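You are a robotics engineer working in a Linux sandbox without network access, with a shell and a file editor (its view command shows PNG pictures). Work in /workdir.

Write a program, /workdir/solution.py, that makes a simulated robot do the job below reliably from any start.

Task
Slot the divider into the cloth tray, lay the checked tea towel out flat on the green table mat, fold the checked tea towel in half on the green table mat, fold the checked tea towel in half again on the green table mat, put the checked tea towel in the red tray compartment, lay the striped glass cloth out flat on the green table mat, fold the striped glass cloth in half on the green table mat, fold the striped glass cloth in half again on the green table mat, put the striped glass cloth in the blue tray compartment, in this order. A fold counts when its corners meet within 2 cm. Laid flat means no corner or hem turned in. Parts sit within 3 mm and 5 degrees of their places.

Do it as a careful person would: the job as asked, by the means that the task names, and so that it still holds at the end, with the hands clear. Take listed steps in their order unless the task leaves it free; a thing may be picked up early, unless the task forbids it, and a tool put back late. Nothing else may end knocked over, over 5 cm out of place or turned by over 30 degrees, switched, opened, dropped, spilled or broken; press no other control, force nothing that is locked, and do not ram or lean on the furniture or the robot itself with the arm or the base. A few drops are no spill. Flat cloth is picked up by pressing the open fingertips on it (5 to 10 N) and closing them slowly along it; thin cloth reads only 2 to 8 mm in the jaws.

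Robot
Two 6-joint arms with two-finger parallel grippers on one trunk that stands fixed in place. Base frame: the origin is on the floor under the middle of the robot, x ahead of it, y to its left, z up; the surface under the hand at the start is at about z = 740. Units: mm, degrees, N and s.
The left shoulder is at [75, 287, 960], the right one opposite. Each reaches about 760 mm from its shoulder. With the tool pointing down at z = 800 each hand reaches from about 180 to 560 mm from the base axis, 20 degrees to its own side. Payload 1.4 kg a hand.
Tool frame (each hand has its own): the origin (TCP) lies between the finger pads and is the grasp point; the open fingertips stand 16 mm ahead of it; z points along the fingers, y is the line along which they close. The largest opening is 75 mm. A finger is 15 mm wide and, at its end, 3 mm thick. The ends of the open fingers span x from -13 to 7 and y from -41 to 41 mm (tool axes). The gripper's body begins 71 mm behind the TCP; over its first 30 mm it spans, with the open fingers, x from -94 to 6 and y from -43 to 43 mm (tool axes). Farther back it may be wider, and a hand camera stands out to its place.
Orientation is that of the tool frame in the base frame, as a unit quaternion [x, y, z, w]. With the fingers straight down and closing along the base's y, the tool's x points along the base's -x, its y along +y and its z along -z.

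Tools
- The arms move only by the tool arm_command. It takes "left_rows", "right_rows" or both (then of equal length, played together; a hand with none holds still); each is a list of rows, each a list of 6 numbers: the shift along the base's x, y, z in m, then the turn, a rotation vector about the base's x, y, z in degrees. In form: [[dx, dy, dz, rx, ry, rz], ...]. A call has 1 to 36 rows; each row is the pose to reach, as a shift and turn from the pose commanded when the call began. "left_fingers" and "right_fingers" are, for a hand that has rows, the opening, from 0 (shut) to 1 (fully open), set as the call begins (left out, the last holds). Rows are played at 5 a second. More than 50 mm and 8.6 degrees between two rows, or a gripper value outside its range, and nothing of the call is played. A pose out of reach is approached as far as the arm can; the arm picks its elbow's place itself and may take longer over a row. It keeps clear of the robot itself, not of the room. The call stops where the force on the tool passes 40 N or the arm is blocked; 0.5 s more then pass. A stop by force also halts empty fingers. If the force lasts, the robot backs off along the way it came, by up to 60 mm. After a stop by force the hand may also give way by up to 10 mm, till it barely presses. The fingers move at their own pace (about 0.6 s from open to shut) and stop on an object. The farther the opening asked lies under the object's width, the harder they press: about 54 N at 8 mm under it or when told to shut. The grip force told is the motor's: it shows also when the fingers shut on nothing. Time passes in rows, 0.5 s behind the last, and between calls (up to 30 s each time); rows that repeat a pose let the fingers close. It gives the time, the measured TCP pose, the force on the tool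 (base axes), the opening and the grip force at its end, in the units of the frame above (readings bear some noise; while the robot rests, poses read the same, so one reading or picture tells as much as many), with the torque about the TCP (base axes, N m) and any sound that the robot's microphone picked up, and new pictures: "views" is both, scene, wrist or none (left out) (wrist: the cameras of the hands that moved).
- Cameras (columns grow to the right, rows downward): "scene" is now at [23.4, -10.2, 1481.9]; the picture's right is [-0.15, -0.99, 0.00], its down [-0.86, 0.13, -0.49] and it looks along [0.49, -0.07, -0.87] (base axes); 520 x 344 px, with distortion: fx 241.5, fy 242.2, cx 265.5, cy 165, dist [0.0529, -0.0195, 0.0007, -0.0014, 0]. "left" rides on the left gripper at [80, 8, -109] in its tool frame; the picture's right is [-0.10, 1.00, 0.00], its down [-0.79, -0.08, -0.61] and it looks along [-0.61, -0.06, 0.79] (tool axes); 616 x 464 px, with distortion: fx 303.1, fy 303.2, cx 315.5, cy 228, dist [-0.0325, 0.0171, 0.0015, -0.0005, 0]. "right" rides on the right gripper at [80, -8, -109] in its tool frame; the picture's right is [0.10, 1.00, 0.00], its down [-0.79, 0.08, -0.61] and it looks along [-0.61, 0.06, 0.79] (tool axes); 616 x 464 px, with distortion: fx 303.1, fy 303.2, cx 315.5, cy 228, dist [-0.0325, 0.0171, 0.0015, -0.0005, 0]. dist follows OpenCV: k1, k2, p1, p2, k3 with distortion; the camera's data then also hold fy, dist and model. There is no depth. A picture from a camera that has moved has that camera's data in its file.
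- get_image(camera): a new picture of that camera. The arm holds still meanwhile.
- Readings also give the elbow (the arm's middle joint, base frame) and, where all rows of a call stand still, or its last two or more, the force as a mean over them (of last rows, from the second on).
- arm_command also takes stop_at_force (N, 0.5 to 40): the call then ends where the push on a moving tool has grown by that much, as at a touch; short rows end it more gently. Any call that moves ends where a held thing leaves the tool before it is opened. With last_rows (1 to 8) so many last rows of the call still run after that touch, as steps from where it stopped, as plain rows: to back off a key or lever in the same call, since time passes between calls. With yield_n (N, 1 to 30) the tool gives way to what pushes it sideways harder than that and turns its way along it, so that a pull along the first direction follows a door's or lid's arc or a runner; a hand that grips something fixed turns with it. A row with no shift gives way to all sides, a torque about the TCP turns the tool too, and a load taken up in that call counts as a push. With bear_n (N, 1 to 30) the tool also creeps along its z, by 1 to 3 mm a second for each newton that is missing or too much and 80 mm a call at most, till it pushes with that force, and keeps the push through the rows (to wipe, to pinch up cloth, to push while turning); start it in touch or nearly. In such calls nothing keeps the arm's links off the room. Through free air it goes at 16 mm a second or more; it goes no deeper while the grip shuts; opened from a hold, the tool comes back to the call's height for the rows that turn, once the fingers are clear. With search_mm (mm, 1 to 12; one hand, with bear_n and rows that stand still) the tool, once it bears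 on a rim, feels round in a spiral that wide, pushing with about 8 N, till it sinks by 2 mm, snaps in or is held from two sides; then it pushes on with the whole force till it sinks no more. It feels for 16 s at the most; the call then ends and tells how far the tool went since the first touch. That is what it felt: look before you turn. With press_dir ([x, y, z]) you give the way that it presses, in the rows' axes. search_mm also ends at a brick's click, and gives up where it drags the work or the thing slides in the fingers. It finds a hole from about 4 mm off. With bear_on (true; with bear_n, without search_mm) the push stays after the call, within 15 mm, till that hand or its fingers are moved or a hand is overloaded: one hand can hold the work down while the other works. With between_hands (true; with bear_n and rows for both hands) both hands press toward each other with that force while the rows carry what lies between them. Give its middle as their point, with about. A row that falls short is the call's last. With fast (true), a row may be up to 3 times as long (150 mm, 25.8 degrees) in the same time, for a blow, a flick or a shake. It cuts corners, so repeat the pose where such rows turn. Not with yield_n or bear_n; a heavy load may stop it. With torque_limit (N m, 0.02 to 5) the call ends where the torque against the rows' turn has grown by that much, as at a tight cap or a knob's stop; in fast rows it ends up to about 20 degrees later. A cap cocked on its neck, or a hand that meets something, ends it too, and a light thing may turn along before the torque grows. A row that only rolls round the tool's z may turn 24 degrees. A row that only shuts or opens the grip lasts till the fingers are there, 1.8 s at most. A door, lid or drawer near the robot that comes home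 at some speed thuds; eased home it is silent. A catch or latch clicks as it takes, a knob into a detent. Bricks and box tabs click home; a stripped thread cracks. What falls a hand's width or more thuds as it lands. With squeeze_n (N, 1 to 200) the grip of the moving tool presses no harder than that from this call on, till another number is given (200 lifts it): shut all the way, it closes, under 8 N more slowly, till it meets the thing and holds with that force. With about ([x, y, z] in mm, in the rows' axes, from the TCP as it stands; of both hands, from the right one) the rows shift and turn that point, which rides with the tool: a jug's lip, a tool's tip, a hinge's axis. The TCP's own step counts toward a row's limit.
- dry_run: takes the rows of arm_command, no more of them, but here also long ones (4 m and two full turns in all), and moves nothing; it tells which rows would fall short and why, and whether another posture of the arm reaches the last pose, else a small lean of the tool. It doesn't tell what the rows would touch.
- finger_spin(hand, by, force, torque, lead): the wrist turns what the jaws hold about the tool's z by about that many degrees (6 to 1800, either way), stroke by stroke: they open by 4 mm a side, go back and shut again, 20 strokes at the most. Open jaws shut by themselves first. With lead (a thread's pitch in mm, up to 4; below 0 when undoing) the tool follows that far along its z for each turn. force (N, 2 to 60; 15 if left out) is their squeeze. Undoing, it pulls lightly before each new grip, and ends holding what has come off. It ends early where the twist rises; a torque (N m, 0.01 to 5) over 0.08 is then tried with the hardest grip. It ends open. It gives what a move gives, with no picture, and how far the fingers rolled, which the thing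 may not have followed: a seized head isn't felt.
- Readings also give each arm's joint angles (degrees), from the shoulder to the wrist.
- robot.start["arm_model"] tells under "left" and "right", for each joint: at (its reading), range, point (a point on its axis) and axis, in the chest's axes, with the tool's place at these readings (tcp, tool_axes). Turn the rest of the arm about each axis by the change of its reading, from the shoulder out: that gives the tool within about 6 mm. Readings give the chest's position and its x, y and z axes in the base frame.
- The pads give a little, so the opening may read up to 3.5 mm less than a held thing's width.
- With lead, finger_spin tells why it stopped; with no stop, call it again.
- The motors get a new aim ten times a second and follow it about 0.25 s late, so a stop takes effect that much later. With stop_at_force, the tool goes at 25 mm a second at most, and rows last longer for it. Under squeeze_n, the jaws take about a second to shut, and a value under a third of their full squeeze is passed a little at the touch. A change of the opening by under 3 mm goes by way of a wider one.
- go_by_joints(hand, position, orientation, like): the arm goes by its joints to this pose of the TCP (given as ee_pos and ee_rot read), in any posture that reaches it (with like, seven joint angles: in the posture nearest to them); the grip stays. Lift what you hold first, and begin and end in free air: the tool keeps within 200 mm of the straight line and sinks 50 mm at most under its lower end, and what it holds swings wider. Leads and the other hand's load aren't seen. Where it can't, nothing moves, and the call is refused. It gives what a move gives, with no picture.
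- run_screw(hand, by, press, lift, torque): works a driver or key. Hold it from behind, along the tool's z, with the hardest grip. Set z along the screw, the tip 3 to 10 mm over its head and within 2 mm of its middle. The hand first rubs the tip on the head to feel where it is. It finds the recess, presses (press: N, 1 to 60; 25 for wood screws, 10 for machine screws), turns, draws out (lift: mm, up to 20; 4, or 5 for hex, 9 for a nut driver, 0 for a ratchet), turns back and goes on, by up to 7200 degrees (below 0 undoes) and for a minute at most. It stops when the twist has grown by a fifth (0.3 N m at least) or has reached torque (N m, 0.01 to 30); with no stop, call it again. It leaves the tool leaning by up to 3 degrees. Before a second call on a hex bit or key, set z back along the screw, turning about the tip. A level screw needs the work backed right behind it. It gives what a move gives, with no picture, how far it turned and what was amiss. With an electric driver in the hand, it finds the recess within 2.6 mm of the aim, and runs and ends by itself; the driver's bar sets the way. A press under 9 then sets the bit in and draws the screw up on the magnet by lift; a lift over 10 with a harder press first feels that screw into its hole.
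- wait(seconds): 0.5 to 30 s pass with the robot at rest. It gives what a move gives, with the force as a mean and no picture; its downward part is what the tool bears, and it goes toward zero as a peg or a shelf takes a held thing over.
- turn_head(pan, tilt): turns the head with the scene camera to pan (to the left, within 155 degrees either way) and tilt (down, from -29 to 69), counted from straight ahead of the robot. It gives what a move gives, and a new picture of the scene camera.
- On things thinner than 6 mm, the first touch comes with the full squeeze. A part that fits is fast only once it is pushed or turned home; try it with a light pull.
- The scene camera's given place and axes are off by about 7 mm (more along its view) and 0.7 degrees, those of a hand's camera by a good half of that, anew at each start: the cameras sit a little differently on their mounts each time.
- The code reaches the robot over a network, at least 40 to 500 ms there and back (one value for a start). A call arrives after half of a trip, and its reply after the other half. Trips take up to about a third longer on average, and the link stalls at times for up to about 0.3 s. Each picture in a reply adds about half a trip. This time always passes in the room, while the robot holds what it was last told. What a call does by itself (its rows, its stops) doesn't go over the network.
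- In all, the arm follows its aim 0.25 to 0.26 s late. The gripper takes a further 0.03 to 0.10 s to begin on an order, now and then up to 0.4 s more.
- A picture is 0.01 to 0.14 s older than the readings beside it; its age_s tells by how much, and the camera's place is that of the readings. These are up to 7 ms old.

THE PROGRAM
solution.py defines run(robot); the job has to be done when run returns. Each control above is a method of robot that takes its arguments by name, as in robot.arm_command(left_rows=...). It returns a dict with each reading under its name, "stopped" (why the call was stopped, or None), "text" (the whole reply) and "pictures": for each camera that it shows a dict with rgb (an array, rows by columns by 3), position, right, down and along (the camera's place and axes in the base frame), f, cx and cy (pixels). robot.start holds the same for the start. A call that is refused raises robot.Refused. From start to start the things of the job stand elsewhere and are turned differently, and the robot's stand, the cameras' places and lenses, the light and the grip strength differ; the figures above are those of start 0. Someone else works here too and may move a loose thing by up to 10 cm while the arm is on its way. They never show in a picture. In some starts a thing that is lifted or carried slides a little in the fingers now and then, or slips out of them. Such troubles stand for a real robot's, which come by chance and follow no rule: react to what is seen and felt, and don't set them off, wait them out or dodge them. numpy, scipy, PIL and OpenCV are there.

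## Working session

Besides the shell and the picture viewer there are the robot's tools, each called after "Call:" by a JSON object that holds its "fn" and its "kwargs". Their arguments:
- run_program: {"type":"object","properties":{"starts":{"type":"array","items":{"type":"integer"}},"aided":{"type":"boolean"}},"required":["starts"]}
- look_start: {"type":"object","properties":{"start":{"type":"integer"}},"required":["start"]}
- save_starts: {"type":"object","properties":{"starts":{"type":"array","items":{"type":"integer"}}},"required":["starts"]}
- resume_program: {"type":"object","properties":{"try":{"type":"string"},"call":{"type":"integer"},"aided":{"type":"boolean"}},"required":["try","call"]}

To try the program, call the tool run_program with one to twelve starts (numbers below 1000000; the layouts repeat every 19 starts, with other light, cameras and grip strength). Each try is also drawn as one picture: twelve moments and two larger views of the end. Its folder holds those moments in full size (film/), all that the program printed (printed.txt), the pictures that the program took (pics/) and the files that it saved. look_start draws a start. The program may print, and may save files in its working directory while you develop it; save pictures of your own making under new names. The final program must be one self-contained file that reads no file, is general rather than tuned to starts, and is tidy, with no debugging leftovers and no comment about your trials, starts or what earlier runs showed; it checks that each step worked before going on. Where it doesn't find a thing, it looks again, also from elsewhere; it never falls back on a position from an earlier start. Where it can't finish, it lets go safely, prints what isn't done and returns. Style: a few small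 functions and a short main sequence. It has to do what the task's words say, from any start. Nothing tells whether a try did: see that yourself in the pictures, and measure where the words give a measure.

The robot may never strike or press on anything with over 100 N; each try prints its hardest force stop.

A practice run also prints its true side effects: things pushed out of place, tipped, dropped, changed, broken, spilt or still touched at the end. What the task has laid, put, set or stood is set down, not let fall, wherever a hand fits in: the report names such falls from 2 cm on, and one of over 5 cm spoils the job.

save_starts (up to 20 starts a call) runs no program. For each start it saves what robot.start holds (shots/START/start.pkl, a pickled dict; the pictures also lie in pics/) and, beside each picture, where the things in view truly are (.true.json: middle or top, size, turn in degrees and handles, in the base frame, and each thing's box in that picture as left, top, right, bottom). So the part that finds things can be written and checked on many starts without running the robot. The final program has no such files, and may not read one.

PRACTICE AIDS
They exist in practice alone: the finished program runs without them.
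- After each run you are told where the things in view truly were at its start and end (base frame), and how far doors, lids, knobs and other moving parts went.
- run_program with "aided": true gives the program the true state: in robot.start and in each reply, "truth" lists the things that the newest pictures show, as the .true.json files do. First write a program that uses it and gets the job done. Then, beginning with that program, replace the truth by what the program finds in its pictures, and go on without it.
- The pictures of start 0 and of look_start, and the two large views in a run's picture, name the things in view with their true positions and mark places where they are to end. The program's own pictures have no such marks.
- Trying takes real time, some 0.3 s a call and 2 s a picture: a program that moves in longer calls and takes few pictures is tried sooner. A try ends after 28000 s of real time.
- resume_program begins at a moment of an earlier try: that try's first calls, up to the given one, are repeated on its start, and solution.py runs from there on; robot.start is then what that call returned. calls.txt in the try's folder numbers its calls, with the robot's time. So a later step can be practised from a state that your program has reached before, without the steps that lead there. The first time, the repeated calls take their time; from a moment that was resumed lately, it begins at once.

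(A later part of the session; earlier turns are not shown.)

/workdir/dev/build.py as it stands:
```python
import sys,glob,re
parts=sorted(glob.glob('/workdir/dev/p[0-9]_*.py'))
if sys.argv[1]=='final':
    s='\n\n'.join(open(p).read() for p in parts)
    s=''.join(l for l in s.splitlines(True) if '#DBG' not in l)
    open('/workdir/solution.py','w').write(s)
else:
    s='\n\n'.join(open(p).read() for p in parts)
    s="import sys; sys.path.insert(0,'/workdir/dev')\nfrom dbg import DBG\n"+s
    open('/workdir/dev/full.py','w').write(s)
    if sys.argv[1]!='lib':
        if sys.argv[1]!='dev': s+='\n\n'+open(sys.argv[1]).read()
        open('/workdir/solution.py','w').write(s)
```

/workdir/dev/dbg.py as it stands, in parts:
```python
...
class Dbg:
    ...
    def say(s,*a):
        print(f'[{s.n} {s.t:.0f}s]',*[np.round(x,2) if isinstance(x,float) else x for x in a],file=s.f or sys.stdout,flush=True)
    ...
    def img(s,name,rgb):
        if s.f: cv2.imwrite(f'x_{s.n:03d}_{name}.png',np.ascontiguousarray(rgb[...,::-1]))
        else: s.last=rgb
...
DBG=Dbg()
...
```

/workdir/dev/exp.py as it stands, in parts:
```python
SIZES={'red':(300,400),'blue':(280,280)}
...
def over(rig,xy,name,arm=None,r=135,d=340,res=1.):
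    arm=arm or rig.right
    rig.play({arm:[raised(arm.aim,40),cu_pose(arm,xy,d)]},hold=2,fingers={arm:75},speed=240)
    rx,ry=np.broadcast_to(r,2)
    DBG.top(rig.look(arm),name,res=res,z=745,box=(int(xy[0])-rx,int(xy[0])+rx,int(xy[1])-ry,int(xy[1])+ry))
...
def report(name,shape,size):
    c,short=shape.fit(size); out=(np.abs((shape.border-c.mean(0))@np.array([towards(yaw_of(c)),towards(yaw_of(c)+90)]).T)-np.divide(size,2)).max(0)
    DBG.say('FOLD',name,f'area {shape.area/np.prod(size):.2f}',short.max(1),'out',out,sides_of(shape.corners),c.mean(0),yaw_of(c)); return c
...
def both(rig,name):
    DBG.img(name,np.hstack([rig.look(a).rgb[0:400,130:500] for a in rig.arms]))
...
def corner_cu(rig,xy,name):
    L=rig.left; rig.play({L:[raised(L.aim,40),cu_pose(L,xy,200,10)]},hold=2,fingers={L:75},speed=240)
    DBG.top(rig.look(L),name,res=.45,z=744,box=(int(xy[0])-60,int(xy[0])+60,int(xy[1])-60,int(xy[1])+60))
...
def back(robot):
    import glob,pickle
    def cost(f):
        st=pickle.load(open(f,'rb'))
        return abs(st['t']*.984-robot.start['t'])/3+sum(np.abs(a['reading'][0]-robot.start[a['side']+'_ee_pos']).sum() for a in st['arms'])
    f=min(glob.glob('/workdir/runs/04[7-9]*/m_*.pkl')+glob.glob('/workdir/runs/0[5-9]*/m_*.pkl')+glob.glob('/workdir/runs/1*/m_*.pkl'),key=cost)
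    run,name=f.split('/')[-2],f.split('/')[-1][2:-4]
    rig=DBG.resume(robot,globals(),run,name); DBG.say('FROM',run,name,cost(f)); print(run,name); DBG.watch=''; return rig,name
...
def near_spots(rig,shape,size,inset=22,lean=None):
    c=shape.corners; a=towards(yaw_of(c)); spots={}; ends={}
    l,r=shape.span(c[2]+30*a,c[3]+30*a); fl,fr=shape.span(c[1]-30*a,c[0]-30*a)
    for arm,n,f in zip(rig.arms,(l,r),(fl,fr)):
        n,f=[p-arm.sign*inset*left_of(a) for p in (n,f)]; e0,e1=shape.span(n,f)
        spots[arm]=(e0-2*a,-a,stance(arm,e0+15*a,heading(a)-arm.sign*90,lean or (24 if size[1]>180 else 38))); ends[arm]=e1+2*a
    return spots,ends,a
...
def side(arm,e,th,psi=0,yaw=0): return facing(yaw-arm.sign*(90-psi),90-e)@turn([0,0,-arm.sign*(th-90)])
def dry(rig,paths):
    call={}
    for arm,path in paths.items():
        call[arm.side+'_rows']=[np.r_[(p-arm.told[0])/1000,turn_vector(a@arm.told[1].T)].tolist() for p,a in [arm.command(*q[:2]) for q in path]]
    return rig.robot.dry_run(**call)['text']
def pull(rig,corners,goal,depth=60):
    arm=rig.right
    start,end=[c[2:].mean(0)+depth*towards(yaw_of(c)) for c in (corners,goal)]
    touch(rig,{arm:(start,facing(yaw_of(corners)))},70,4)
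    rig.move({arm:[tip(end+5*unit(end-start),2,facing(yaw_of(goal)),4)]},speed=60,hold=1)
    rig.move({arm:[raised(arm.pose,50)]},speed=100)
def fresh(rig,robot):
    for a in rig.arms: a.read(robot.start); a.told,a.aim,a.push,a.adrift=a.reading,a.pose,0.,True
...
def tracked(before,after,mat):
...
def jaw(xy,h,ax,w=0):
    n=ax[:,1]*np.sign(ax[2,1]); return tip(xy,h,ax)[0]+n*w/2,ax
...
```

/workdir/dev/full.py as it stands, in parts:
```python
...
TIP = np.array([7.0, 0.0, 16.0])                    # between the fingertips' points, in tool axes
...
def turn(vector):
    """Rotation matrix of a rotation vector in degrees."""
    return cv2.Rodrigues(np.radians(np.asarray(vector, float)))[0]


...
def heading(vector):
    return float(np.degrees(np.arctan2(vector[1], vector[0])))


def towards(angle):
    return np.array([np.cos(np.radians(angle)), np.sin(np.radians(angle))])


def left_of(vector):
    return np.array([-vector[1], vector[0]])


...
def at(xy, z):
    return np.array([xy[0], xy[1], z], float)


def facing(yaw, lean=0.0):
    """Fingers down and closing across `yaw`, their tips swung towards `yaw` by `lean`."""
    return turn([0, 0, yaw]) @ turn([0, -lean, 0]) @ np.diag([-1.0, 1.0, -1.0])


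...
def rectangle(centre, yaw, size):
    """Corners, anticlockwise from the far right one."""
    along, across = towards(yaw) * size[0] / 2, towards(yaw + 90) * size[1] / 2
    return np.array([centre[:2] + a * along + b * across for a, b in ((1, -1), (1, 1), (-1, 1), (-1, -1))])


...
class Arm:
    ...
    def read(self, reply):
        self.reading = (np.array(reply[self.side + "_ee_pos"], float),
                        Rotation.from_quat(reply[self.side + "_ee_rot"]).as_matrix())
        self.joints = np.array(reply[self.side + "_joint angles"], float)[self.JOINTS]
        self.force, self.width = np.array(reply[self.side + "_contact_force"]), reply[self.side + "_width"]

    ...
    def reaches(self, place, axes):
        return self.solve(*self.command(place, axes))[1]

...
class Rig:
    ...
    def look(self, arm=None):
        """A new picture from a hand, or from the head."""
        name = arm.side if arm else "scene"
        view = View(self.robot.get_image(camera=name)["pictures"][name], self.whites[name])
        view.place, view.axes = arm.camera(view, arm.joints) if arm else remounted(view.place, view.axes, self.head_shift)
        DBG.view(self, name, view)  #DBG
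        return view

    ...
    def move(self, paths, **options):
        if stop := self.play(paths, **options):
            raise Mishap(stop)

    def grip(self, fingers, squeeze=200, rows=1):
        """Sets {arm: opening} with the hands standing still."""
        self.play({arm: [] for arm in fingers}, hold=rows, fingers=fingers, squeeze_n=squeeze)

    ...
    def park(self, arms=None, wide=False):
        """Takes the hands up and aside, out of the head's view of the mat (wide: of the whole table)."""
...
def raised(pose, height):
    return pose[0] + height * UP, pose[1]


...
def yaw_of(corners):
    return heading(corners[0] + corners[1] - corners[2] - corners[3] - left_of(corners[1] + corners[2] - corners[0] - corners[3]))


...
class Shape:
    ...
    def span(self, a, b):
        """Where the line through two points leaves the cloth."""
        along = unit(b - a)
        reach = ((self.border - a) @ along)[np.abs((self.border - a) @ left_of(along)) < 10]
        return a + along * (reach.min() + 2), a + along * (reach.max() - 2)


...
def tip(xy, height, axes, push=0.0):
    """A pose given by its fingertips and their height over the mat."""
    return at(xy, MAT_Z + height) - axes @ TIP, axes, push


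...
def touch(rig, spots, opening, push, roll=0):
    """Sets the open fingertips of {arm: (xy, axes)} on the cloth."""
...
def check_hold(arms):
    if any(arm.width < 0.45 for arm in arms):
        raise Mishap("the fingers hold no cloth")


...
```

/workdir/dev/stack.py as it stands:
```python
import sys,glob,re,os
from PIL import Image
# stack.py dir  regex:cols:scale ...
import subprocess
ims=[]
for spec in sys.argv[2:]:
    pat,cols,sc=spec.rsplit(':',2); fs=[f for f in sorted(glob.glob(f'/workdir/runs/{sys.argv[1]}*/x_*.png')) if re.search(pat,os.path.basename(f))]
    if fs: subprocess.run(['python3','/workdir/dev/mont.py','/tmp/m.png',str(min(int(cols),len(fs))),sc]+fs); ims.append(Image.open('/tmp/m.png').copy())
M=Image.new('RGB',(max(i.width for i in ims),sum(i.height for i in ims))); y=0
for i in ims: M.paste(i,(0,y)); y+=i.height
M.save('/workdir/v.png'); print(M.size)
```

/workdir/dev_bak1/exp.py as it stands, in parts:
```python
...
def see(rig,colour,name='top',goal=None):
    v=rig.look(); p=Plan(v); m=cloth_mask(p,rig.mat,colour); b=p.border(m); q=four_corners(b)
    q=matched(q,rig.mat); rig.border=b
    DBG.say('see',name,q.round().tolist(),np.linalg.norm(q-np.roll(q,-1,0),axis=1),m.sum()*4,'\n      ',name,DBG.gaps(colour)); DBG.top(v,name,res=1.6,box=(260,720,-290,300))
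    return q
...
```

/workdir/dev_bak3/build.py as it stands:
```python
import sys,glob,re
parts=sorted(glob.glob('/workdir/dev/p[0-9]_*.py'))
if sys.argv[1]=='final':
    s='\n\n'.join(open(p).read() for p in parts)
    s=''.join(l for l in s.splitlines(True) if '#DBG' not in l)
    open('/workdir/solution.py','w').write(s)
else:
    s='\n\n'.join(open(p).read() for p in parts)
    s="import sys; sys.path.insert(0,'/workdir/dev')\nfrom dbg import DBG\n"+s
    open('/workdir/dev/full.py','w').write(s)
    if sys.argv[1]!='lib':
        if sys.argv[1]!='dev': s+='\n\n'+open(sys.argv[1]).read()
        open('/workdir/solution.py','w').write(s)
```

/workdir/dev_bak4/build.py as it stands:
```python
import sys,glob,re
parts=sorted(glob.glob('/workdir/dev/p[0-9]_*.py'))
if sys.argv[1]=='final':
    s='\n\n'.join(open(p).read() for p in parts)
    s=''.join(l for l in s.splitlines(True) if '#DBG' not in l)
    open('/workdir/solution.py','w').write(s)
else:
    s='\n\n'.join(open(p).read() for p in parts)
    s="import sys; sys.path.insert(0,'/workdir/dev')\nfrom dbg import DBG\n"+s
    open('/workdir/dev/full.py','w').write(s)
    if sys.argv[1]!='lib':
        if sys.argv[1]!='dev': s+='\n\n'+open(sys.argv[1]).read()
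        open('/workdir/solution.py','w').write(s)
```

View /workdir/v.png

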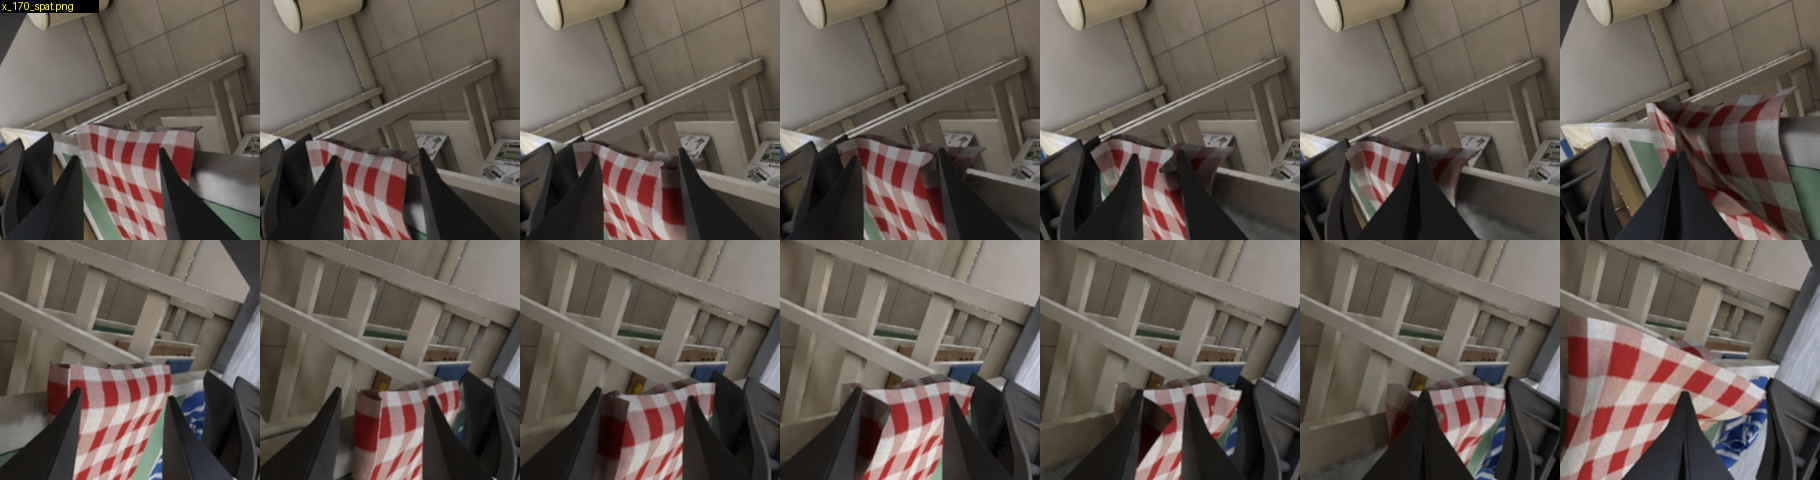

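```bash
cd /workdir; ls -la --time-style=+%H:%M dev/*.py | awk '{print $5,$6,$7}' | tr '\n' ';'; echo; for d in dev_bak1 dev_bak2 dev_bak3; do echo $d; grep -hn "^def \|\"\"\"" $d/p4_fold.py | cut -c1-170; done; ls runs | sed 's/_.*//' | uniq -c | awk '{printf "%s:%s ",$2,$1}'
```

```text
578 16:50 dev/build.py;2242 16:34 dev/cal1.py;3546 16:46 dev/cal2.py;1426 16:44 dev/cal3.py;741 16:45 dev/cal4.py;1755 16:46 dev/cal5.py;470 16:47 dev/cal6.py;751 16:47 dev/cal7.py;833 17:52 dev/clr.py;5363 02:31 dev/dbg.py;698 16:50 dev/e1.py;1219 19:22 dev/e10.py;1053 19:49 dev/e11.py;2065 20:40 dev/e12.py;1667 20:55 dev/e13.py;1390 21:12 dev/e14.py;2425 21:23 dev/e15.py;3323 21:58 dev/e16.py;1640 22:36 dev/e17.py;538 23:00 dev/e18.py;1585 23:07 dev/e19.py;599 16:55 dev/e2.py;1968 23:21 dev/e20.py;1200 23:33 dev/e21.py;1127 00:05 dev/e22.py;760 00:16 dev/e23.py;234 00:40 dev/e24.py;1901 01:17 dev/e25.py;1867 01:32 dev/e26.py;3336 01:40 dev/e27.py;5607 01:45 dev/e28.py;929 02:32 dev/e29.py;1065 17:04 dev/e3.py;270 02:42 dev/e30.py;1076 03:12 dev/e31.py;874 03:33 dev/e32.py;983 03:36 dev/e33.py;1570 03:44 dev/e34.py;801 03:48 dev/e35.py;805 04:00 dev/e36.py;842 17:07 dev/e4.py;192 17:20 dev/e5.py;705 17:55 dev/e6.py;2349 18:23 dev/e7.py;400 18:41 dev/e8.py;866 18:53 dev/e9.py;16965 04:00 dev/exp.py;958 00:11 dev/flats.py;59512 04:00 dev/full.py;999 02:26 dev/halves.py;1867 16:28 dev/kin.py;7432 16:36 dev/lib0.py;584 16:30 dev/mont.py;1059 17:02 dev/off.py;26376 19:48 dev/p1_core.py;10866 02:31 dev/p2_divider.py;4426 20:15 dev/p3_cloth.py;12984 02:42 dev/p4_fold.py;4786 02:42 dev/p5_job.py;1356 18:23 dev/rows.py;598 03:23 dev/stack.py;1043 02:41 dev/t1.py;830 03:28 dev/t2.py;856 03:36 dev/t3.py;528 23:15 dev/tv.py;185 22:19 dev/wtop.py;
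dev_bak1
3:def tip(xy, height, axes, push=0.0):
4:    """A pose given by its fingertips and their height over the mat."""
8:def stance(arm, xy, yaw=None, lean=0):
9:    """The most upright axes, from that lean on, with both fingertips level that reach a spot on the table."""
17:def rolled(arm, axes, angle):
18:    """The axes with the wrist swung to its own side, away from the other arm."""
22:def touch(rig, spots, opening, push, roll=0):
23:    """Sets the open fingertips of {arm: (xy, axes)} on the cloth."""
31:def check_hold(arms):
36:def pinch(rig, spots, opening=50, roll=0):
43:def sweep_off(rig, ways):
44:    """Opens the fingers a little and draws them off the cloth, {arm: direction}, which lays the pinch flat."""
50:def inset(corners, k, depth):
54:def fetch(rig, corners, goal, k=3, out=0):
55:    """Draws the cloth towards the goal by its leading corner, along its diagonal at the last."""
69:def stroke(rig, ways, push=4):
70:    """Slides the cloth under the fingertips, {arm: (from, to)}."""
78:def lay_by_crease(rig, spots, half, lay, rolls, opening):
79:    """Lifts the pinched crease till both halves hang, and lays them down trailing along `lay`."""
92:def fold_sideways(rig, near, far, half, opening):
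93:    """Folds along a crease that runs away from the robot; the far hand grips first and leans out of the way."""
103:def fold_crossways(rig, left_end, right_end, half, opening, depth=24):
104:    """Folds along a crease that runs across, with the hands facing each other."""
113:def hang(rig, corners, goal, pair, yaw):
114:    """Lifts the cloth clear by two corners, stretches it and lays it down trailing."""
dev_bak2
3:def tip(xy, height, axes, push=0.0):
4:    """A pose given by its fingertips and their height over the mat."""
8:def stance(arm, xy, yaw=None, lean=0):
9:    """The most upright axes, from that lean on, with both fingertips level that reach a spot on the table."""
17:def rolled(arm, axes, angle):
18:    """The axes with the wrist swung to its own side, away from the other arm."""
22:def touch(rig, spots, opening, push, roll=0):
23:    """Sets the open fingertips of {arm: (xy, axes)} on the cloth."""
31:def check_hold(arms):
36:def pinch(rig, spots, opening=50, roll=0, least=1.0):
37:    """Bunches the cloth between the fingers, at least so thick."""
49:def sweep_off(rig, ways):
50:    """Opens the fingers a little and draws them off the cloth, {arm: direction}, which lays the pinch flat."""
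56:def inset(corners, k, depth):
60:def fetch(rig, corners, goal):
61:    """Draws the cloth towards the goal by its leading corner, along its diagonal at the last."""
74:def stroke(rig, ways, push=4):
75:    """Slides the cloth under the fingertips, {arm: (from, to)}."""
83:def smooth(rig, corners, goal):
84:    """Strokes the two corners that are the most amiss to their places."""
92:def hang(rig, corners, goal, pair):
93:    """Lifts the cloth clear by two neighbouring corners and draws it in over the table's edge, which trails it flat."""
114:def lay_by_crease(rig, spots, drop, lay, rolls):
115:    """Lifts the pinched crease till both halves hang by `drop`, and lays them down trailing along `lay`."""
130:def fold_sideways(rig, shape, size):
131:    """Folds along a crease that runs away from the robot; the far hand grips first and leans out of the way."""
143:def fold_crossways(rig, shape, size):
144:    """Folds the doubled cloth along a crease that runs across, with the hands facing each other."""
dev_bak3
6:def tip(xy, height, axes, push=0.0):
7:    """A pose given by its fingertips and their height over the mat."""
11:def stance(arm, xy, yaw=None, lean=0):
12:    """The most upright axes, from that lean on, with both fingertips level that reach a spot on the table."""
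20:def rolled(arm, axes, angle):
21:    """The axes with the wrist swung to its own side, away from the other arm."""
25:def touch(rig, spots, opening, push, roll=0):
26:    """Sets the open fingertips of {arm: (xy, axes)} on the cloth."""
34:def check_hold(arms):
39:def pinch(rig, spots, opening=50, roll=0, least=1.0):
40:    """Bunches the cloth between the fingers, at least so thick."""
52:def sweep_off(rig, ways):
53:    """Opens the fingers a little and draws them off the cloth, {arm: direction}, which lays the pinch flat."""
59:def inset(corners, k, depth):
63:def fetch(rig, corners, goal):
64:    """Draws the cloth towards the goal by its leading corner, along its diagonal at the last."""
77:def stroke(rig, ways, push=4):
78:    """Slides the cloth under the fingertips, {arm: (from, to)}."""
86:def smooth(rig, corners, goal):
87:    """Strokes the two corners that are the most amiss to their places."""
95:def hang(rig, corners, goal, pair):
96:    """Lifts the cloth clear by two neighbouring corners and trails it down flat; by the far ones, in over the table's edge."""
123:def lay_by_crease(rig, spots, drop, lay, rolls):
124:    """Lifts the pinched crease till both halves hang by `drop`, and lays them down trailing along `lay`."""
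139:def fold_sideways(rig, shape, size):
140:    """Folds along a crease that runs away from the robot; the far hand grips first and leans out of the way."""
152:def fold_crossways(rig, shape, size):
153:    """Folds the doubled cloth along a crease that runs across, with the hands facing each other."""
002:1 003:1 004:4 005:1 006:1 007:1 008:4 009:2 010:1 011:1 012:1 013:1 014:1 015:4 016:4 017:12 018:2 019:1 020:8 021:1 022:1 023:1 024:1 025:1 026:1 027:1 028:2 029:10 030:1 031:1 032:1 033:1 034:5 035:6 036:6 037:6 038:1 039:6 040:6 041:1 042:1 043:1 044:1 045:1 046:1 047:6 048:1 049:1 050:1 051:1 052:1 053:12 054:1 055:1 056:1 057:1 058:12 059:1 060:12 061:1 062:1 063:1 064:1 065:1 066:1 067:1 068:1 
```

```bash
cd /workdir; for n in 12 13 14 15 16 17; do echo "--- e$n"; cut -c1-200 dev/e$n.py | head -32; done | head -150
```

```text
--- e12
exec(open('/workdir/dev/exp.py').read())
def hang2(rig,q,goal,pair,e,s,o,slack):
    reach=goal[pair].mean(0)-goal.mean(0); lay=unit(reach); depth=2*np.linalg.norm(reach)-e
    spots={}; ends={}; outs={}
    for arm,k,j in zip(rig.arms,pair,pair[::-1]):
        along=unit(q[j]-q[k]); inn=left_of(along)*np.sign(left_of(along)@(q.mean(0)-q[k])); xy=q[k]+s*along+e*inn
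        spots[arm]=(xy,stance(arm,xy,wrap(heading(inn),180),12)); outs[arm]=unit(goal[k]-goal[j])
        ends[arm]=goal[k]-(s+slack)*outs[arm]-e*lay,turn([0,0,wrap(heading(lay)-heading(inn),180)])@spots[arm][1]
    def carry(*steps,**k):
        rig.move({a:[tip(xy-b*lay,h,ax) for b,h in steps] for a,(xy,ax) in ends.items()},**k); check_hold(ends)
    pinch(rig,spots,o)
    rig.move({a:[raised(a.aim,60)] for a in ends},speed=100)
    if lay[0]>0:
        carry((.6*depth,depth+20),(depth+85,depth+40),speed=170,hold=2); crop(rig,'hang',(150,90,370,290))
        carry((depth+85,130),(depth-30,45),(40,25),(0,20),(0,4),speed=130,hold=1)
    else:
        carry((.5*depth,depth+40),(depth+40,depth+45),speed=150,hold=3); crop(rig,'hang',(150,30,370,230))
        carry((depth+30,depth+15),(depth-50,depth-25),(.2*depth,.25*depth),(0,24),(0,4),speed=100,hold=1)
    rig.move({a:[tip(xy,1,ax,3)] for a,(xy,ax) in ends.items()},speed=50)
    rig.move({a:[tip(xy+outs[a]*8,1,ax,3)] for a,(xy,ax) in ends.items()},speed=90,hold=3,fingers=dict.fromkeys(ends,o),squeeze_n=200)
P=[(11,28,40,3),(11,28,40,10),(15,28,40,6)]
@guarded
def run(robot):
    V=DBG.variant(6,'h'); rig=begin(robot); L,R=rig.arms; DBG.say('VARIANT',V)
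    colour=['red','blue'][V%2]; size=SIZES[colour]
    goal=rectangle(rig.mat_centre+((size[0]-MAT_SIZE[0])/2+30)*towards(rig.mat_yaw),rig.mat_yaw,size)
    fetch(rig,see(rig,colour,True).corners,goal+[5,65 if colour=='red' else 10]); shape=see(rig,colour)
    for n in range(5):
        p=V//2; DBG.say('HANG',p,P[p],'far' if n%2==0 else 'near')
        attempt(rig,hang2,shape.corners,goal,[[1,0],[2,3]][n%2],*P[p])
        shape=see(rig,colour); report('P%d'%p,shape,size)
--- e13
exec(open('/workdir/dev/exp.py').read())
STEPS=8
def corners_cu(rig,q,pair,name):
    jobs=dict(zip(rig.arms,q[pair]))
    rig.play({a:[raised(a.aim,30),cu_pose(a,xy,190)] for a,xy in jobs.items()},hold=2,fingers={a:75 for a in jobs},speed=240)
    ims=[]
    for a,xy in jobs.items():
        c=xy+unit(q.mean(0)-xy)*25
        import dbg; ims.append(dbg.topview(rig.look(a),z=743,res=.6,box=(int(c[0])-50,int(c[0])+50,int(c[1])-55,int(c[1])+55)))
    DBG.img(name,np.hstack(ims))
def RELEASE(rig,ends,ahead):
    o=lambda a:a.sign*left_of(ahead)
    if REL==0:
        rig.move({a:[tip(xy,1,ax,5)] for a,(xy,ax) in ends.items()},speed=50,hold=1)
        rig.move({a:[tip(xy+o(a)*10,1,ax,5)] for a,(xy,ax) in ends.items()},speed=90,hold=3,fingers=dict.fromkeys(ends,50),squeeze_n=200)
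    elif REL==1:
        rig.move({a:[tip(xy,14,ax)] for a,(xy,ax) in ends.items()},speed=50,hold=1); rig.grip(dict.fromkeys(ends,60),rows=3)
    else:
        rig.move({a:[tip(xy,3,ax)] for a,(xy,ax) in ends.items()},speed=50,hold=1); rig.grip(dict.fromkeys(ends,50))
@guarded
def run(robot):
    global REL,INSET
    V=DBG.variant(6,'i'); rig=begin(robot); L,R=rig.arms; DBG.say('VARIANT',V); REL=V//2; INSET=14
    colour=['red','blue'][V%2]; size=SIZES[colour]
    DBG.hook=lambda rig,shape,step: step>1 and corners_cu(rig,shape.corners,[1,0],'cu')
    shape=lay_flat(rig,colour,size)
    goal=rectangle(rig.mat_centre+((size[0]-MAT_SIZE[0])/2+30)*towards(rig.mat_yaw),rig.mat_yaw,size)
    DBG.say('FLIP'); attempt(rig,hang,shape.corners,goal,[2,3]); DBG.hook=lambda rig,shape,step: corners_cu(rig,shape.corners,[1,0],'cu')
    globals()['STEPS']=4; lay_flat(rig,colour,size)
--- e14
exec(open('/workdir/dev/exp.py').read())
def both(rig,name):
    DBG.img(name,np.hstack([rig.look(a).rgb[40:400,130:500][::-1,::-1] for a in rig.arms]+[cv2.resize(rig.look().rgb[75:195,215:338],(369,360),interpolation=cv2.INTER_CUBIC)]))
@guarded
def run(robot):
    V=DBG.variant(99,'j')
    rig=DBG.resume(robot,globals(),'034_start103','halfred'); DBG.watch=''; L,R=rig.arms; DBG.say('VARIANT',V)
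    shape=see(rig,'red'); size=(300,200); report('half',shape,size)
    ends=shape.span(shape.corners[1:3].mean(0),shape.corners[[0,3]].mean(0)); along=unit(ends[1]-ends[0]); lay=-left_of(along)
    spots={arm:(xy:=end+arm.sign*24*along,stance(arm,xy,heading(arm.sign*along),24)) for arm,end in zip(rig.arms,ends)}
    touch(rig,spots,72,7); both(rig,'b_touch')
    rig.grip({L:0,R:0},squeeze=6,rows=8); rig.grip({L:0,R:0},squeeze=50); both(rig,'b_pinch')
    def carry(*steps,**k): rig.move({h:[tip(xy+ah*lay-h.sign*sp*along,z,ax) for ah,z,sp in steps] for h,(xy,ax) in spots.items()},**k)
    carry((0,25,0),(0,60,2),speed=100,hold=2); both(rig,'b_lift')
    carry((0,150,2),speed=100,hold=3); both(rig,'b_hang')
    carry((0,150,10),speed=100,hold=3); both(rig,'b_taut')
    carry((-40,146,8),(-10,112,8),(55,30,8),(105,10,6),(115,5,2),speed=80,hold=1)
    sweep_off(rig,dict.fromkeys(spots,lay)); shape=see(rig,'red'); q=report('quarter',shape,(150,200)); over(rig,q.mean(0),'quarter')
--- e15
exec(open('/workdir/dev/exp.py').read())
def both(rig,name):
    DBG.img(name,np.hstack([rig.look(a).rgb[0:400,130:500] for a in rig.arms]+[cv2.resize(rig.look().rgb[75:205,215:338],(378,400),interpolation=cv2.INTER_CUBIC)]))
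def tilted(axes,lay,a): return turn(a*np.r_[left_of(lay),0])@axes
def fold2(rig,shape,size,V):
    L,R=rig.arms
    ends=shape.span(shape.corners[1:3].mean(0),shape.corners[[0,3]].mean(0)); along=unit(ends[1]-ends[0]); lay=-left_of(along)
    depth,lean=(24,24) if size[1]>180 else (18,38)
    spots={arm:(xy:=end+arm.sign*depth*along,stance(arm,xy,heading(arm.sign*along),lean)) for arm,end in zip(rig.arms,ends)}
    drop=size[0]/2-28; back=-.5*drop; sp=[2,2,7][V]; T=[0,1,1][V]
    touch(rig,spots,72,[7,7,10][V])
    rig.grip({L:0,R:0},squeeze=6,rows=8); rig.grip({L:0,R:0},squeeze=50); both(rig,'b_pinch')
    def carry(*steps,**k): rig.move({h:[tip(xy+ah*lay-h.sign*s*along,z,tilted(ax,lay,t*T)) for ah,z,s,t in steps] for h,(xy,ax) in spots.items()},**k)
    carry((0,25,0,0),(0,50,sp,0),(0,drop+22,sp,0),speed=100,hold=3); both(rig,'b_hang')
    carry((back-18,drop+22,sp,22),speed=100,hold=2)
    carry((back+12,drop-10,sp,22),(back+.39*drop+6,.62*drop-5,sp,28),speed=80,hold=1); both(rig,'b_mid')
    carry((back+.78*drop,.25*drop,sp,35),(back+drop+5,10+3*T,sp,45),(back+drop+20,5+4*T,0,45),speed=80,hold=1); both(rig,'b_end')
    sweep_off(rig,dict.fromkeys(spots,lay))
def corner_cu(rig,xy,name):
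    L=rig.left; rig.play({L:[raised(L.aim,40),cu_pose(L,xy,170,10)]},hold=2,fingers={L:75},speed=240)
    DBG.top(rig.look(L),name,res=.45,z=744,box=(int(xy[0])-60,int(xy[0])+60,int(xy[1])-60,int(xy[1])+60))
@guarded
def run(robot):
    V=DBG.variant(3,'k'); rig=begin(robot); L,R=rig.arms; DBG.say('VARIANT',V)
    for n,colour in enumerate(('red','blue')):
        size=SIZES[colour]
        shape=lay_flat(rig,colour,size)
        attempt(rig,fold_sideways,shape,size); size=size[0],size[1]/2
        shape=see(rig,colour); q=report('half',shape,size); over(rig,q.mean(0),'half',L,(175,135),420,1.3)
        rig.park()
        attempt(rig,fold2,shape,size,V); size=size[0]/2,size[1]
        shape=see(rig,colour); q=report('quarter',shape,size); over(rig,q.mean(0),'quarter'); rig.park(); corner_cu(rig,inset(q,1,15),'corner')
--- e16
exec(open('/workdir/dev/exp.py').read())
def off(rig,arms,lay,mode):
    base={a:a.aim for a in arms}
    def go(steps,**k): rig.move({a:[(p+at(d*lay,z),ax) for d,z in steps] for a,(p,ax) in base.items()},**k)
    if mode==0:
        go([(6,0)],speed=30,hold=1,fingers=dict.fromkeys(arms,18)); go([(36,22)],speed=60); go([(42,60)],speed=100,fingers=dict.fromkeys(arms,45))
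    else:
        go([(18,2)],speed=45,hold=1,fingers=dict.fromkeys(arms,40)); go([(30,25),(36,60)],speed=60)
def fold1(rig,shape,size,V):
    left,right,corners=rig.left,rig.right,shape.corners
    near,far=shape.span(corners[2:].mean(0),corners[:2].mean(0)); along=unit(far-near); near,far=near+24*along,far-24*along
    spots={right:(far,stance(right,far,heading(along),30)),left:(near,stance(left,near,heading(along),24))}
    pinch(rig,{right:spots[right]},44)
    rig.move({right:[tip(far,5,spots[right][1]),tip(far,8,rolled(right,spots[right][1],30))]})
    pinch(rig,{left:spots[left]},44,roll=10)
    drop=size[1]/2-14; lay=-left_of(along); back=-.5*drop; middle=(near+far)/2
    def carry(*steps,**k): rig.move({h:[tip(xy+ah*lay+s*unit(xy-middle),z,rolled(h,ax,{left:rl,right:rr}[h])) for ah,z,s,rl,rr in steps] for h,(xy,ax) in spots.items()},**k)
    carry((0,25,0,15,25),(0,50,2,15,25),(0,drop+22,2,15,25),(back-18,drop+22,2,15,25),speed=100,hold=3)
    carry((back+12,drop-10,2,15,25),(back+.78*drop,.25*drop,2,10,30),(back+drop+2,12,2,3,40),(back+drop+12,8,0,0,40),speed=80,hold=1)
    off(rig,list(spots),lay,V)
def fold2(rig,shape,size,V):
    L,R=rig.arms
    ends=shape.span(shape.corners[1:3].mean(0),shape.corners[[0,3]].mean(0)); along=unit(ends[1]-ends[0]); lay=-left_of(along)
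    depth,lean=(24,24) if size[1]>180 else (18,38)
    spots={arm:(xy:=end+arm.sign*depth*along,stance(arm,xy,heading(arm.sign*along),lean)) for arm,end in zip(rig.arms,ends)}
    H=size[0]/2-36; end=np.mean(ends,0)[0]-370; sp=4
    pinch(rig,spots,72,least=2.5)
    def carry(*steps,up=0,**k): rig.move({h:[tip(xy+ah*lay-h.sign*s*along,z+(up if h is R else 0),tilted(ax,lay,t)) for ah,z,s,t in steps] for h,(xy,ax) in spots.items()},**k)
    a=end-H-15; T=45 if V==1 else 30; up=15 if V==2 else 0
    carry((0,25,0,0),(0,50,sp,0),(0,H+25,sp,10),(a-110,H+25,sp,T),speed=100,hold=2)
    if V==1: carry((a-105,H+8,sp,T),(a-80,H-12,sp,T),(a,H-16,sp,T),speed=70,hold=1)
    else: carry((a-110,H+5,sp,T),(a,H-20,sp,T),speed=70,hold=1,up=up)
--- e17
exec(open('/workdir/dev/exp.py').read())
def fold2(rig,shape,size,dl,dr,sp=4):
```

```bash
cd /workdir; cat >> dev/exp.py <<'EOF'
def hflip(rig,shape,size,centre=32,opening=48,inset=20,short=50,tilt=20,name='',h=6,pics=True):
    spots,ends,a=near_spots(rig,shape,size,inset)
    held={x:(e+centre*a,b) for x,(e,_,b) in spots.items()}; ims={x:[] for x in held}
    def pic():
        if pics:
            for x in held: ims[x].append(rig.look(x).rgb[40:280,185:445])
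    touch(rig,held,opening,7); pic()
    rig.grip(dict.fromkeys(held,0),squeeze=6,rows=6); rig.grip(dict.fromkeys(held,0),squeeze=50); pic(); DBG.say('W',[x.width for x in held])
    def path(x,steps):
        xy,b=held[x]; goal=ends[x]-short*a; r=np.linalg.norm(goal-xy)/2
        return [tip(xy+(goal-xy)*s+d*a,h0+hh*r,turn(-tilt*s*at(left_of(a),0))@b) for s,hh,h0,d in steps]
    rig.move({x:path(x,[(0,0,20,0),(.15,.6,0,0)]) for x in held},speed=90,hold=1); pic()
    rig.move({x:path(x,[(.5,.92,0,0),(.8,.6,0,0),(.97,0,25,0),(1,0,h+4,0)]) for x in held},speed=90,hold=1); pic()
    rig.move({x:path(x,[(1,0,h+12,-16)]) for x in held},speed=60,hold=3,fingers=dict.fromkeys(held,44),squeeze_n=200); pic()
    rig.move({x:path(x,[(1,0,h+18,30)]) for x in held},speed=60,hold=1); pic()
    rig.move({x:path(x,[(1,0,h+22,65),(1,0,70,65)]) for x in held},speed=80,hold=1); pic()
    if pics: DBG.img('spat'+name,np.vstack([np.hstack(ims[x]) for x in held]))
EOF
cat > dev/e37.py <<'EOF'
exec(open('/workdir/dev/exp.py').read())
@guarded
def run(robot):
    rig,name=back(robot); colour='red'; size=np.multiply(SIZES[colour],(1,.5)); fresh(rig,robot)
    ahead=towards(rig.mat_yaw); shape=see(rig,colour)
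    goal=rectangle(rig.mat[2:].mean(0)+(size[0]/2+10)*ahead+30*left_of(ahead),rig.mat_yaw,size)
    pull(rig,shape.corners,goal,70); shape=see(rig,colour)
    hflip(rig,shape,size)
    shape=see(rig,colour); q=report('quarter',shape,size*(.5,1)); over(rig,q.mean(0),'quarter'); rig.park(); corner_cu(rig,q[1],'corner')
EOF
python3 dev/build.py dev/e37.py; cat > dev/show.sh <<'EOF'
#!/bin/bash
r=$(ls -d /workdir/runs/* | tail -1); n=${r##*/}; n=${n%%_*}
grep -vE "  \. |FROM|resume" $r/log.txt | cut -c1-200 | tail -${T:-30}; python3 /workdir/dev/stack.py $n "$@"
EOF
chmod +x dev/show.sh
```

```text
(no output)
```

Call:
{"fn": "resume_program", "kwargs": {"try": "061_start137", "call": 137}}

```text
start 137: the program ran to its end; ended at 323 s after 42 calls; force stops 0; side effects: none; picture: runs/069_start137/film.png
truly, at the start (base frame, mm): cloth tray middle [499.0, -427.0, 760.0], turned -89.0 degrees; tray divider middle [570.0, -261.0, 766.0], turned -1.0 degrees; checked tea towel middle [607.0, 301.0, 754.0]; green table mat top [575.0, -30.0, 741.0], turned -90.0 degrees; red tray compartment top [597.0, -425.0, 746.0], turned -89.0 degrees; striped glass cloth middle [398.0, 305.0, 750.0]; blue tray compartment top [401.0, -428.0, 746.0], turned -89.0 degrees; lemon curd jar middle [385.0, -660.0, 766.0], turned -90.0 degrees; plum jam jar middle [375.0, -755.0, 766.0], turned -90.0 degrees; shortbread box middle [505.0, -660.0, 756.0], turned 3.0 degrees; fudge box middle [490.0, -750.0, 755.0], turned -4.0 degrees
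truly, at the end (base frame, mm): cloth tray middle [499.0, -427.0, 760.0], turned -89.0 degrees; tray divider middle [498.0, -426.0, 772.0], turned -89.0 degrees; checked tea towel middle [510.0, -3.0, 748.0]; green table mat top [575.0, -30.0, 741.0], turned -90.0 degrees; red tray compartment top [597.0, -425.0, 746.0], turned -89.0 degrees; striped glass cloth middle [399.0, 304.0, 750.0]; blue tray compartment top [401.0, -428.0, 746.0], turned -89.0 degrees; lemon curd jar middle [385.0, -660.0, 766.0], turned -90.0 degrees; shortbread box middle [505.0, -660.0, 756.0], turned 3.0 degrees
061_start137 halfred
```

```bash
cd /workdir; dev/show.sh 'spat:1:1' 'quarter|corner:3:1'
```

```text
[157 290s] W [2.3, 1.8]
[174 312s] FOLD quarter area 1.20 [-0.1 10.6 31.1 31.1] out [41.6 20. ] [190.8 162.6 132.8 207.7] [507.9  -3.9] -12.63
(1820, 750)
```

View /workdir/v.png

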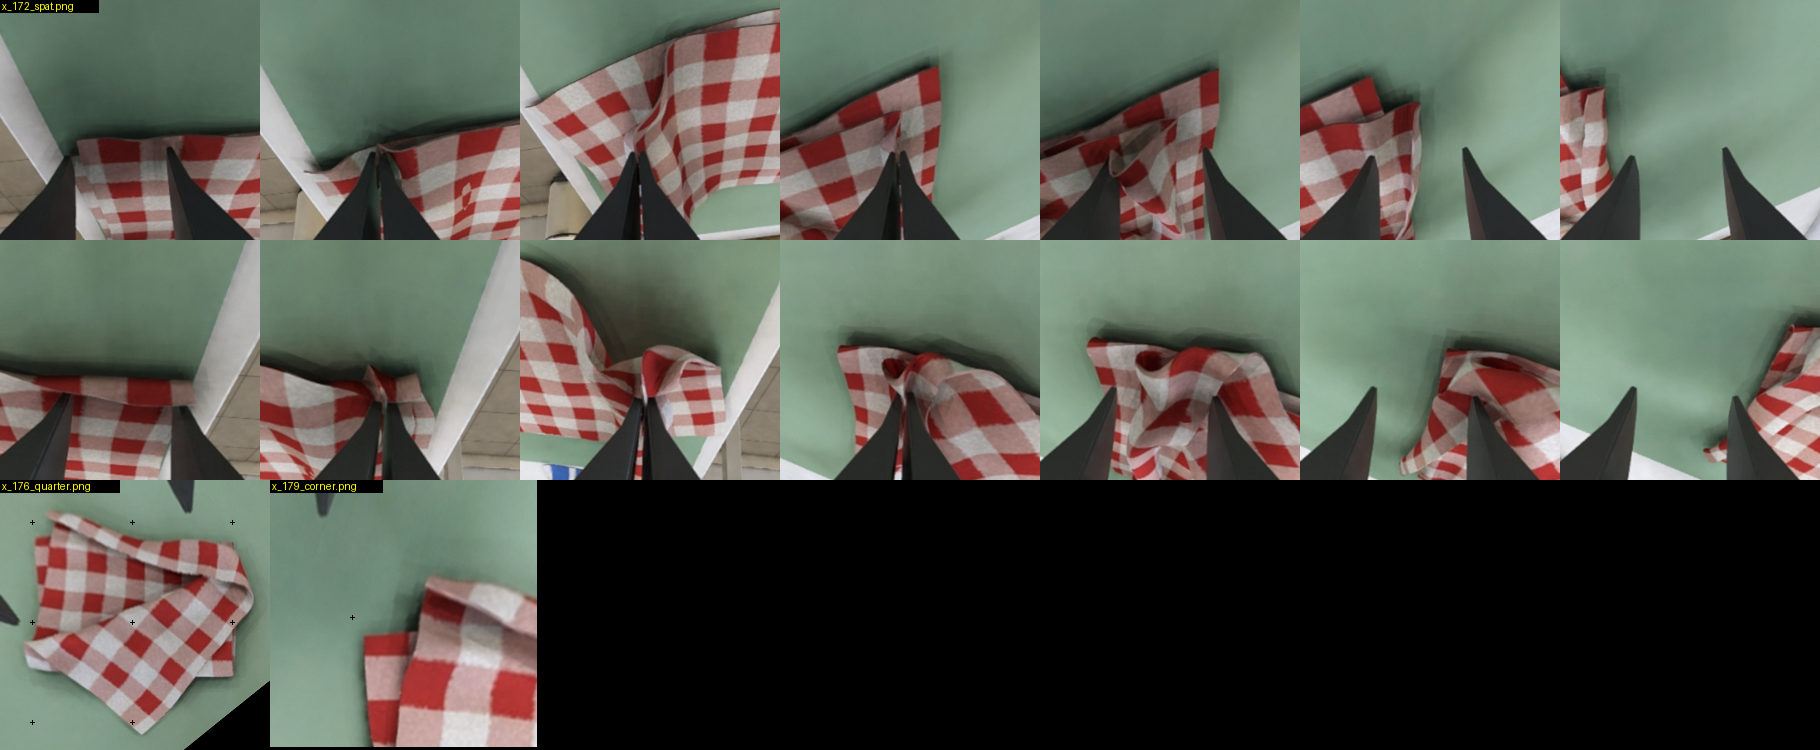

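```bash
cd /workdir; cat >> dev/exp.py <<'EOF'
def scoop2(rig,shape,gap,e=44,th=38,psi=0,w=62,D=28,name='',pics=True,arms=None,path=None):
    c=shape.corners; a=towards(yaw_of(c)); ahead=towards(rig.mat_yaw); spots={}
    l,r=shape.span(c[2]+25*a,c[3]+25*a)
    for arm,p in zip(rig.arms,(l,r)):
        if arms and arm not in arms: continue
        p=p+2*arm.sign*left_of(a); p=p-a*((p-rig.mat[2])@ahead+gap)
        for t in range(th,75,4):
            ax=side(arm,e,t,psi,rig.mat_yaw); pose=jaw(p-4*ahead,-D,ax,w)
            if arm.reaches(*pose) and 'short' not in dry(rig,{arm:[raised(jaw(p+30*ahead,0,ax,w),100),jaw(p-6*ahead,0,ax,w),jaw(p-6*ahead+arm.sign*20*left_of(a),-D,ax,w)]}): break
        DBG.say('TH',arm.side,t); spots[arm]=(p,t)
    ims={x:[] for x in spots}
    def go(*steps,**k):
        rig.move({x:[jaw(p+dx*ahead-x.sign*dy*left_of(ahead),z,side(x,e,t+dt,psi,rig.mat_yaw),ww) for dx,dy,z,ww,dt in steps] for x,(p,t) in spots.items()},**k)
        for x in spots:
            if pics: ims[x].append(rig.look(x).rgb[50:270,195:435])
            p,ax=x.pose; t=p+ax@TIP-ax[:,1]*np.sign(ax[2,1])*x.width/2; DBG.say('SP',x.side[0],np.array([(t[:2]-spots[x][0])@a,-x.sign*(t[:2]-spots[x][0])@left_of(a),t[2]-741,x.width]),x.force)
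    go((30,-60,100,w,10),(-4,-30,10,w,0),fingers=dict.fromkeys(spots,w),squeeze_n=200,hold=1)
    go((-4,-20,-D,w,0),(-4,0,-D,w,0),speed=50,hold=1)
    go((-4,10,-D*.55,w,0),speed=40,hold=1)
    go((-4,18,-2,w,0),speed=40,hold=1)
    go((4,20,5,30,10),hold=1,fingers=dict.fromkeys(spots,30))
    go((10,20,7,3,25),hold=3,fingers=dict.fromkeys(spots,0),squeeze_n=50)
    go((30,20,60,3,35),speed=80,hold=1)
    if pics: DBG.img('spat'+name,np.vstack([np.hstack(ims[x]) for x in spots]))
    return spots,a
def flip3(rig,spots,a,shape,size,e=40,short=14,inset=20):
    c=shape.corners; fl,fr=shape.span(c[1]-30*a,c[0]-30*a); ends={}
    for x,f in zip(rig.arms,(fl,fr)):
        f=f+x.sign*(2-inset)*left_of(a); ends[x]=shape.span(f-100*a,f)[1]+(2-short)*a
    def path(x,steps):
        p=spots[x][0]-x.sign*inset*left_of(a); g=ends[x]; r=np.linalg.norm(g-p)/2
        return [jaw(p+(g-p)*s,h0+h*r,side(x,ee,t,0,heading(a))) for s,h,h0,t,ee in steps]
    rig.move({x:path(x,[(.25,.75,0,80,32),(.5,.92,0,100,25),(.8,.6,0,135,35),(.97,0,28,155,e),(1,0,12,165,e)]) for x in spots},speed=90,hold=1); check_hold(spots)
    both(rig,'landed')
    rig.grip(dict.fromkeys(spots,12))
    rig.move({x:[(x.aim[0]+at(x.sign*28*left_of(a),8),x.aim[1]),(x.aim[0]+at(x.sign*40*left_of(a),60),x.aim[1])] for x in spots},speed=60)
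EOF
cat > dev/e38.py <<'EOF'
exec(open('/workdir/dev/exp.py').read())
@guarded
def run(robot):
    rig,name=back(robot); colour='red'; size=np.multiply(SIZES[colour],(1,.5)); fresh(rig,robot)
    gap=19.5; ahead=towards(rig.mat_yaw)
    before=shape=see(rig,colour)
    goal=rectangle(rig.mat[2:].mean(0)+(size[0]/2-gap-17)*ahead+10*left_of(ahead),rig.mat_yaw,size)
    DBG.say('goal',goal[2:].ravel())
    for _ in range(2):
        pull(rig,shape.corners,goal,70); shape=tracked(before,see(rig,colour),rig.mat)
        if np.abs((shape.corners-goal)[2:]@ahead-3).max()<5: break
    rig.move({rig.right:[(at(goal[2:].mean(0)+[20,-130],930),facing(90,0))]},hold=2,fingers={rig.right:75}); DBG.top(rig.look(rig.right),'edgetop',res=.6,box=(230,330,-150,110)); rig.park()
    spots,a=scoop2(rig,shape,gap); flip3(rig,spots,a,shape,size)
    shape=see(rig,colour); q=report('quarter',shape,size*(.5,1)); over(rig,q.mean(0),'quarter'); rig.park(); corner_cu(rig,q[1],'corner')
EOF
python3 dev/build.py dev/e38.py
```

```text
(no output)
```

Call:
{"fn": "resume_program", "kwargs": {"try": "061_start137", "call": 137}}

```text
start 137: the program ran to its end; ended at 328 s after 45 calls; force stops 0; side effects: none; picture: runs/070_start137/film.png
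truly, at the start (base frame, mm): cloth tray middle [499.0, -427.0, 760.0], turned -89.0 degrees; tray divider middle [570.0, -261.0, 766.0], turned -1.0 degrees; checked tea towel middle [607.0, 301.0, 754.0]; green table mat top [575.0, -30.0, 741.0], turned -90.0 degrees; red tray compartment top [597.0, -425.0, 746.0], turned -89.0 degrees; striped glass cloth middle [398.0, 305.0, 750.0]; blue tray compartment top [401.0, -428.0, 746.0], turned -89.0 degrees; lemon curd jar middle [385.0, -660.0, 766.0], turned -90.0 degrees; plum jam jar middle [375.0, -755.0, 766.0], turned -90.0 degrees; shortbread box middle [505.0, -660.0, 756.0], turned 3.0 degrees; fudge box middle [490.0, -750.0, 755.0], turned -4.0 degrees
truly, at the end (base frame, mm): cloth tray middle [499.0, -427.0, 760.0], turned -89.0 degrees; tray divider middle [498.0, -426.0, 772.0], turned -89.0 degrees; checked tea towel middle [403.0, -19.0, 743.0]; green table mat top [575.0, -30.0, 741.0], turned -90.0 degrees; red tray compartment top [597.0, -425.0, 746.0], turned -89.0 degrees; striped glass cloth middle [399.0, 304.0, 750.0]
061_start137 halfred
```

```bash
cd /workdir; dev/show.sh 'spat:1:1.1' 'edgetop|landed|quarter|corner:4:0.7'
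```

```text
[148 275s] TRACK [-5.6 -0.7  0.1] 2.28 [ 259.4   78.1  266.2 -130.3]
[155 288s] TRACK [-9.2 -2.  -0.5] 2.36 [ 259.2   79.4  264.  -129. ]
[159 298s] TH left 38
[160 298s] TH right 38
[161 306s]     ! ['right hand out of reach, approached as far as the arm can: row 20 (row 20: joint 6 at its end (1 is at the shoulder); short by 3.0 mm and 4.0 degrees)']
[162 306s] SP l [ 29.  -61.8  99.9  62. ] [-2.1  1.8  1.2]
[163 306s] SP r [ 28.6 -62.  102.9  62. ] [-5.4  1.2 -0.8]
[165 310s] SP l [ 28.2 -31.   61.9  62. ] [0.4 0.4 0.1]
[166 310s] SP r [ 29.7 -30.8  67.   62. ] [ 0.4 -0.7  1.5]
[168 313s] SP l [ 28.3 -21.9  73.   62. ] [ 0.3  1.  -0.2]
[169 313s] SP r [ 28.  -21.8  76.3  62. ] [-0.2 -1.2 -3.1]
[171 315s] SP l [ 28.6 -13.7  86.1  62. ] [-0.3 -0.1 -0.4]
[172 315s] SP r [ 27.8 -13.7  90.5  62. ] [-0.1 -0.1 -1.5]
[174 317s] SP l [ 39.7 -11.7  93.8  30.2] [ 1.7 -0.3 -1.1]
[175 317s] SP r [ 39.2 -13.3  97.2  30.2] [0.3 0.1 0.5]
[177 320s] SP l [ 48.8 -11.9  95.5   0. ] [-1.1  0.5 -0.1]
[178 320s] SP r [ 47.9 -14.2  97.    0.1] [-1.2  0.8  0.1]
[180 323s] SP l [ 67.8 -11.7 147.8   0. ] [-0.3  1.1 -3.5]
[181 323s] SP r [ 68.8 -13.  150.3   0.1] [-1.5  0.4 -1.2]
[182 328s]     ! ['right hand out of reach, approached as far as the arm can: row 16 (row 16: joint 4 at its end (1 is at the shoulder); short by 14.0 mm and 4.0 degrees)']
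[182 328s] CRASH Traceback (most recent call last):
  File "<string>", line 20, in g
  File "solution.py", line 1205, in run
    spots,a=scoop2(rig,shape,gap); flip3(rig,spots,a,shape,size)
                                   ~~~~~^^^^^^^^^^^^^^^^^^^^^^^^
  File "<string>", line 306, in flip3
  File "solution.py", line 441, in move
    raise Mishap(stop)
<run_path>.Mishap: out of reach

(1848, 600)
```

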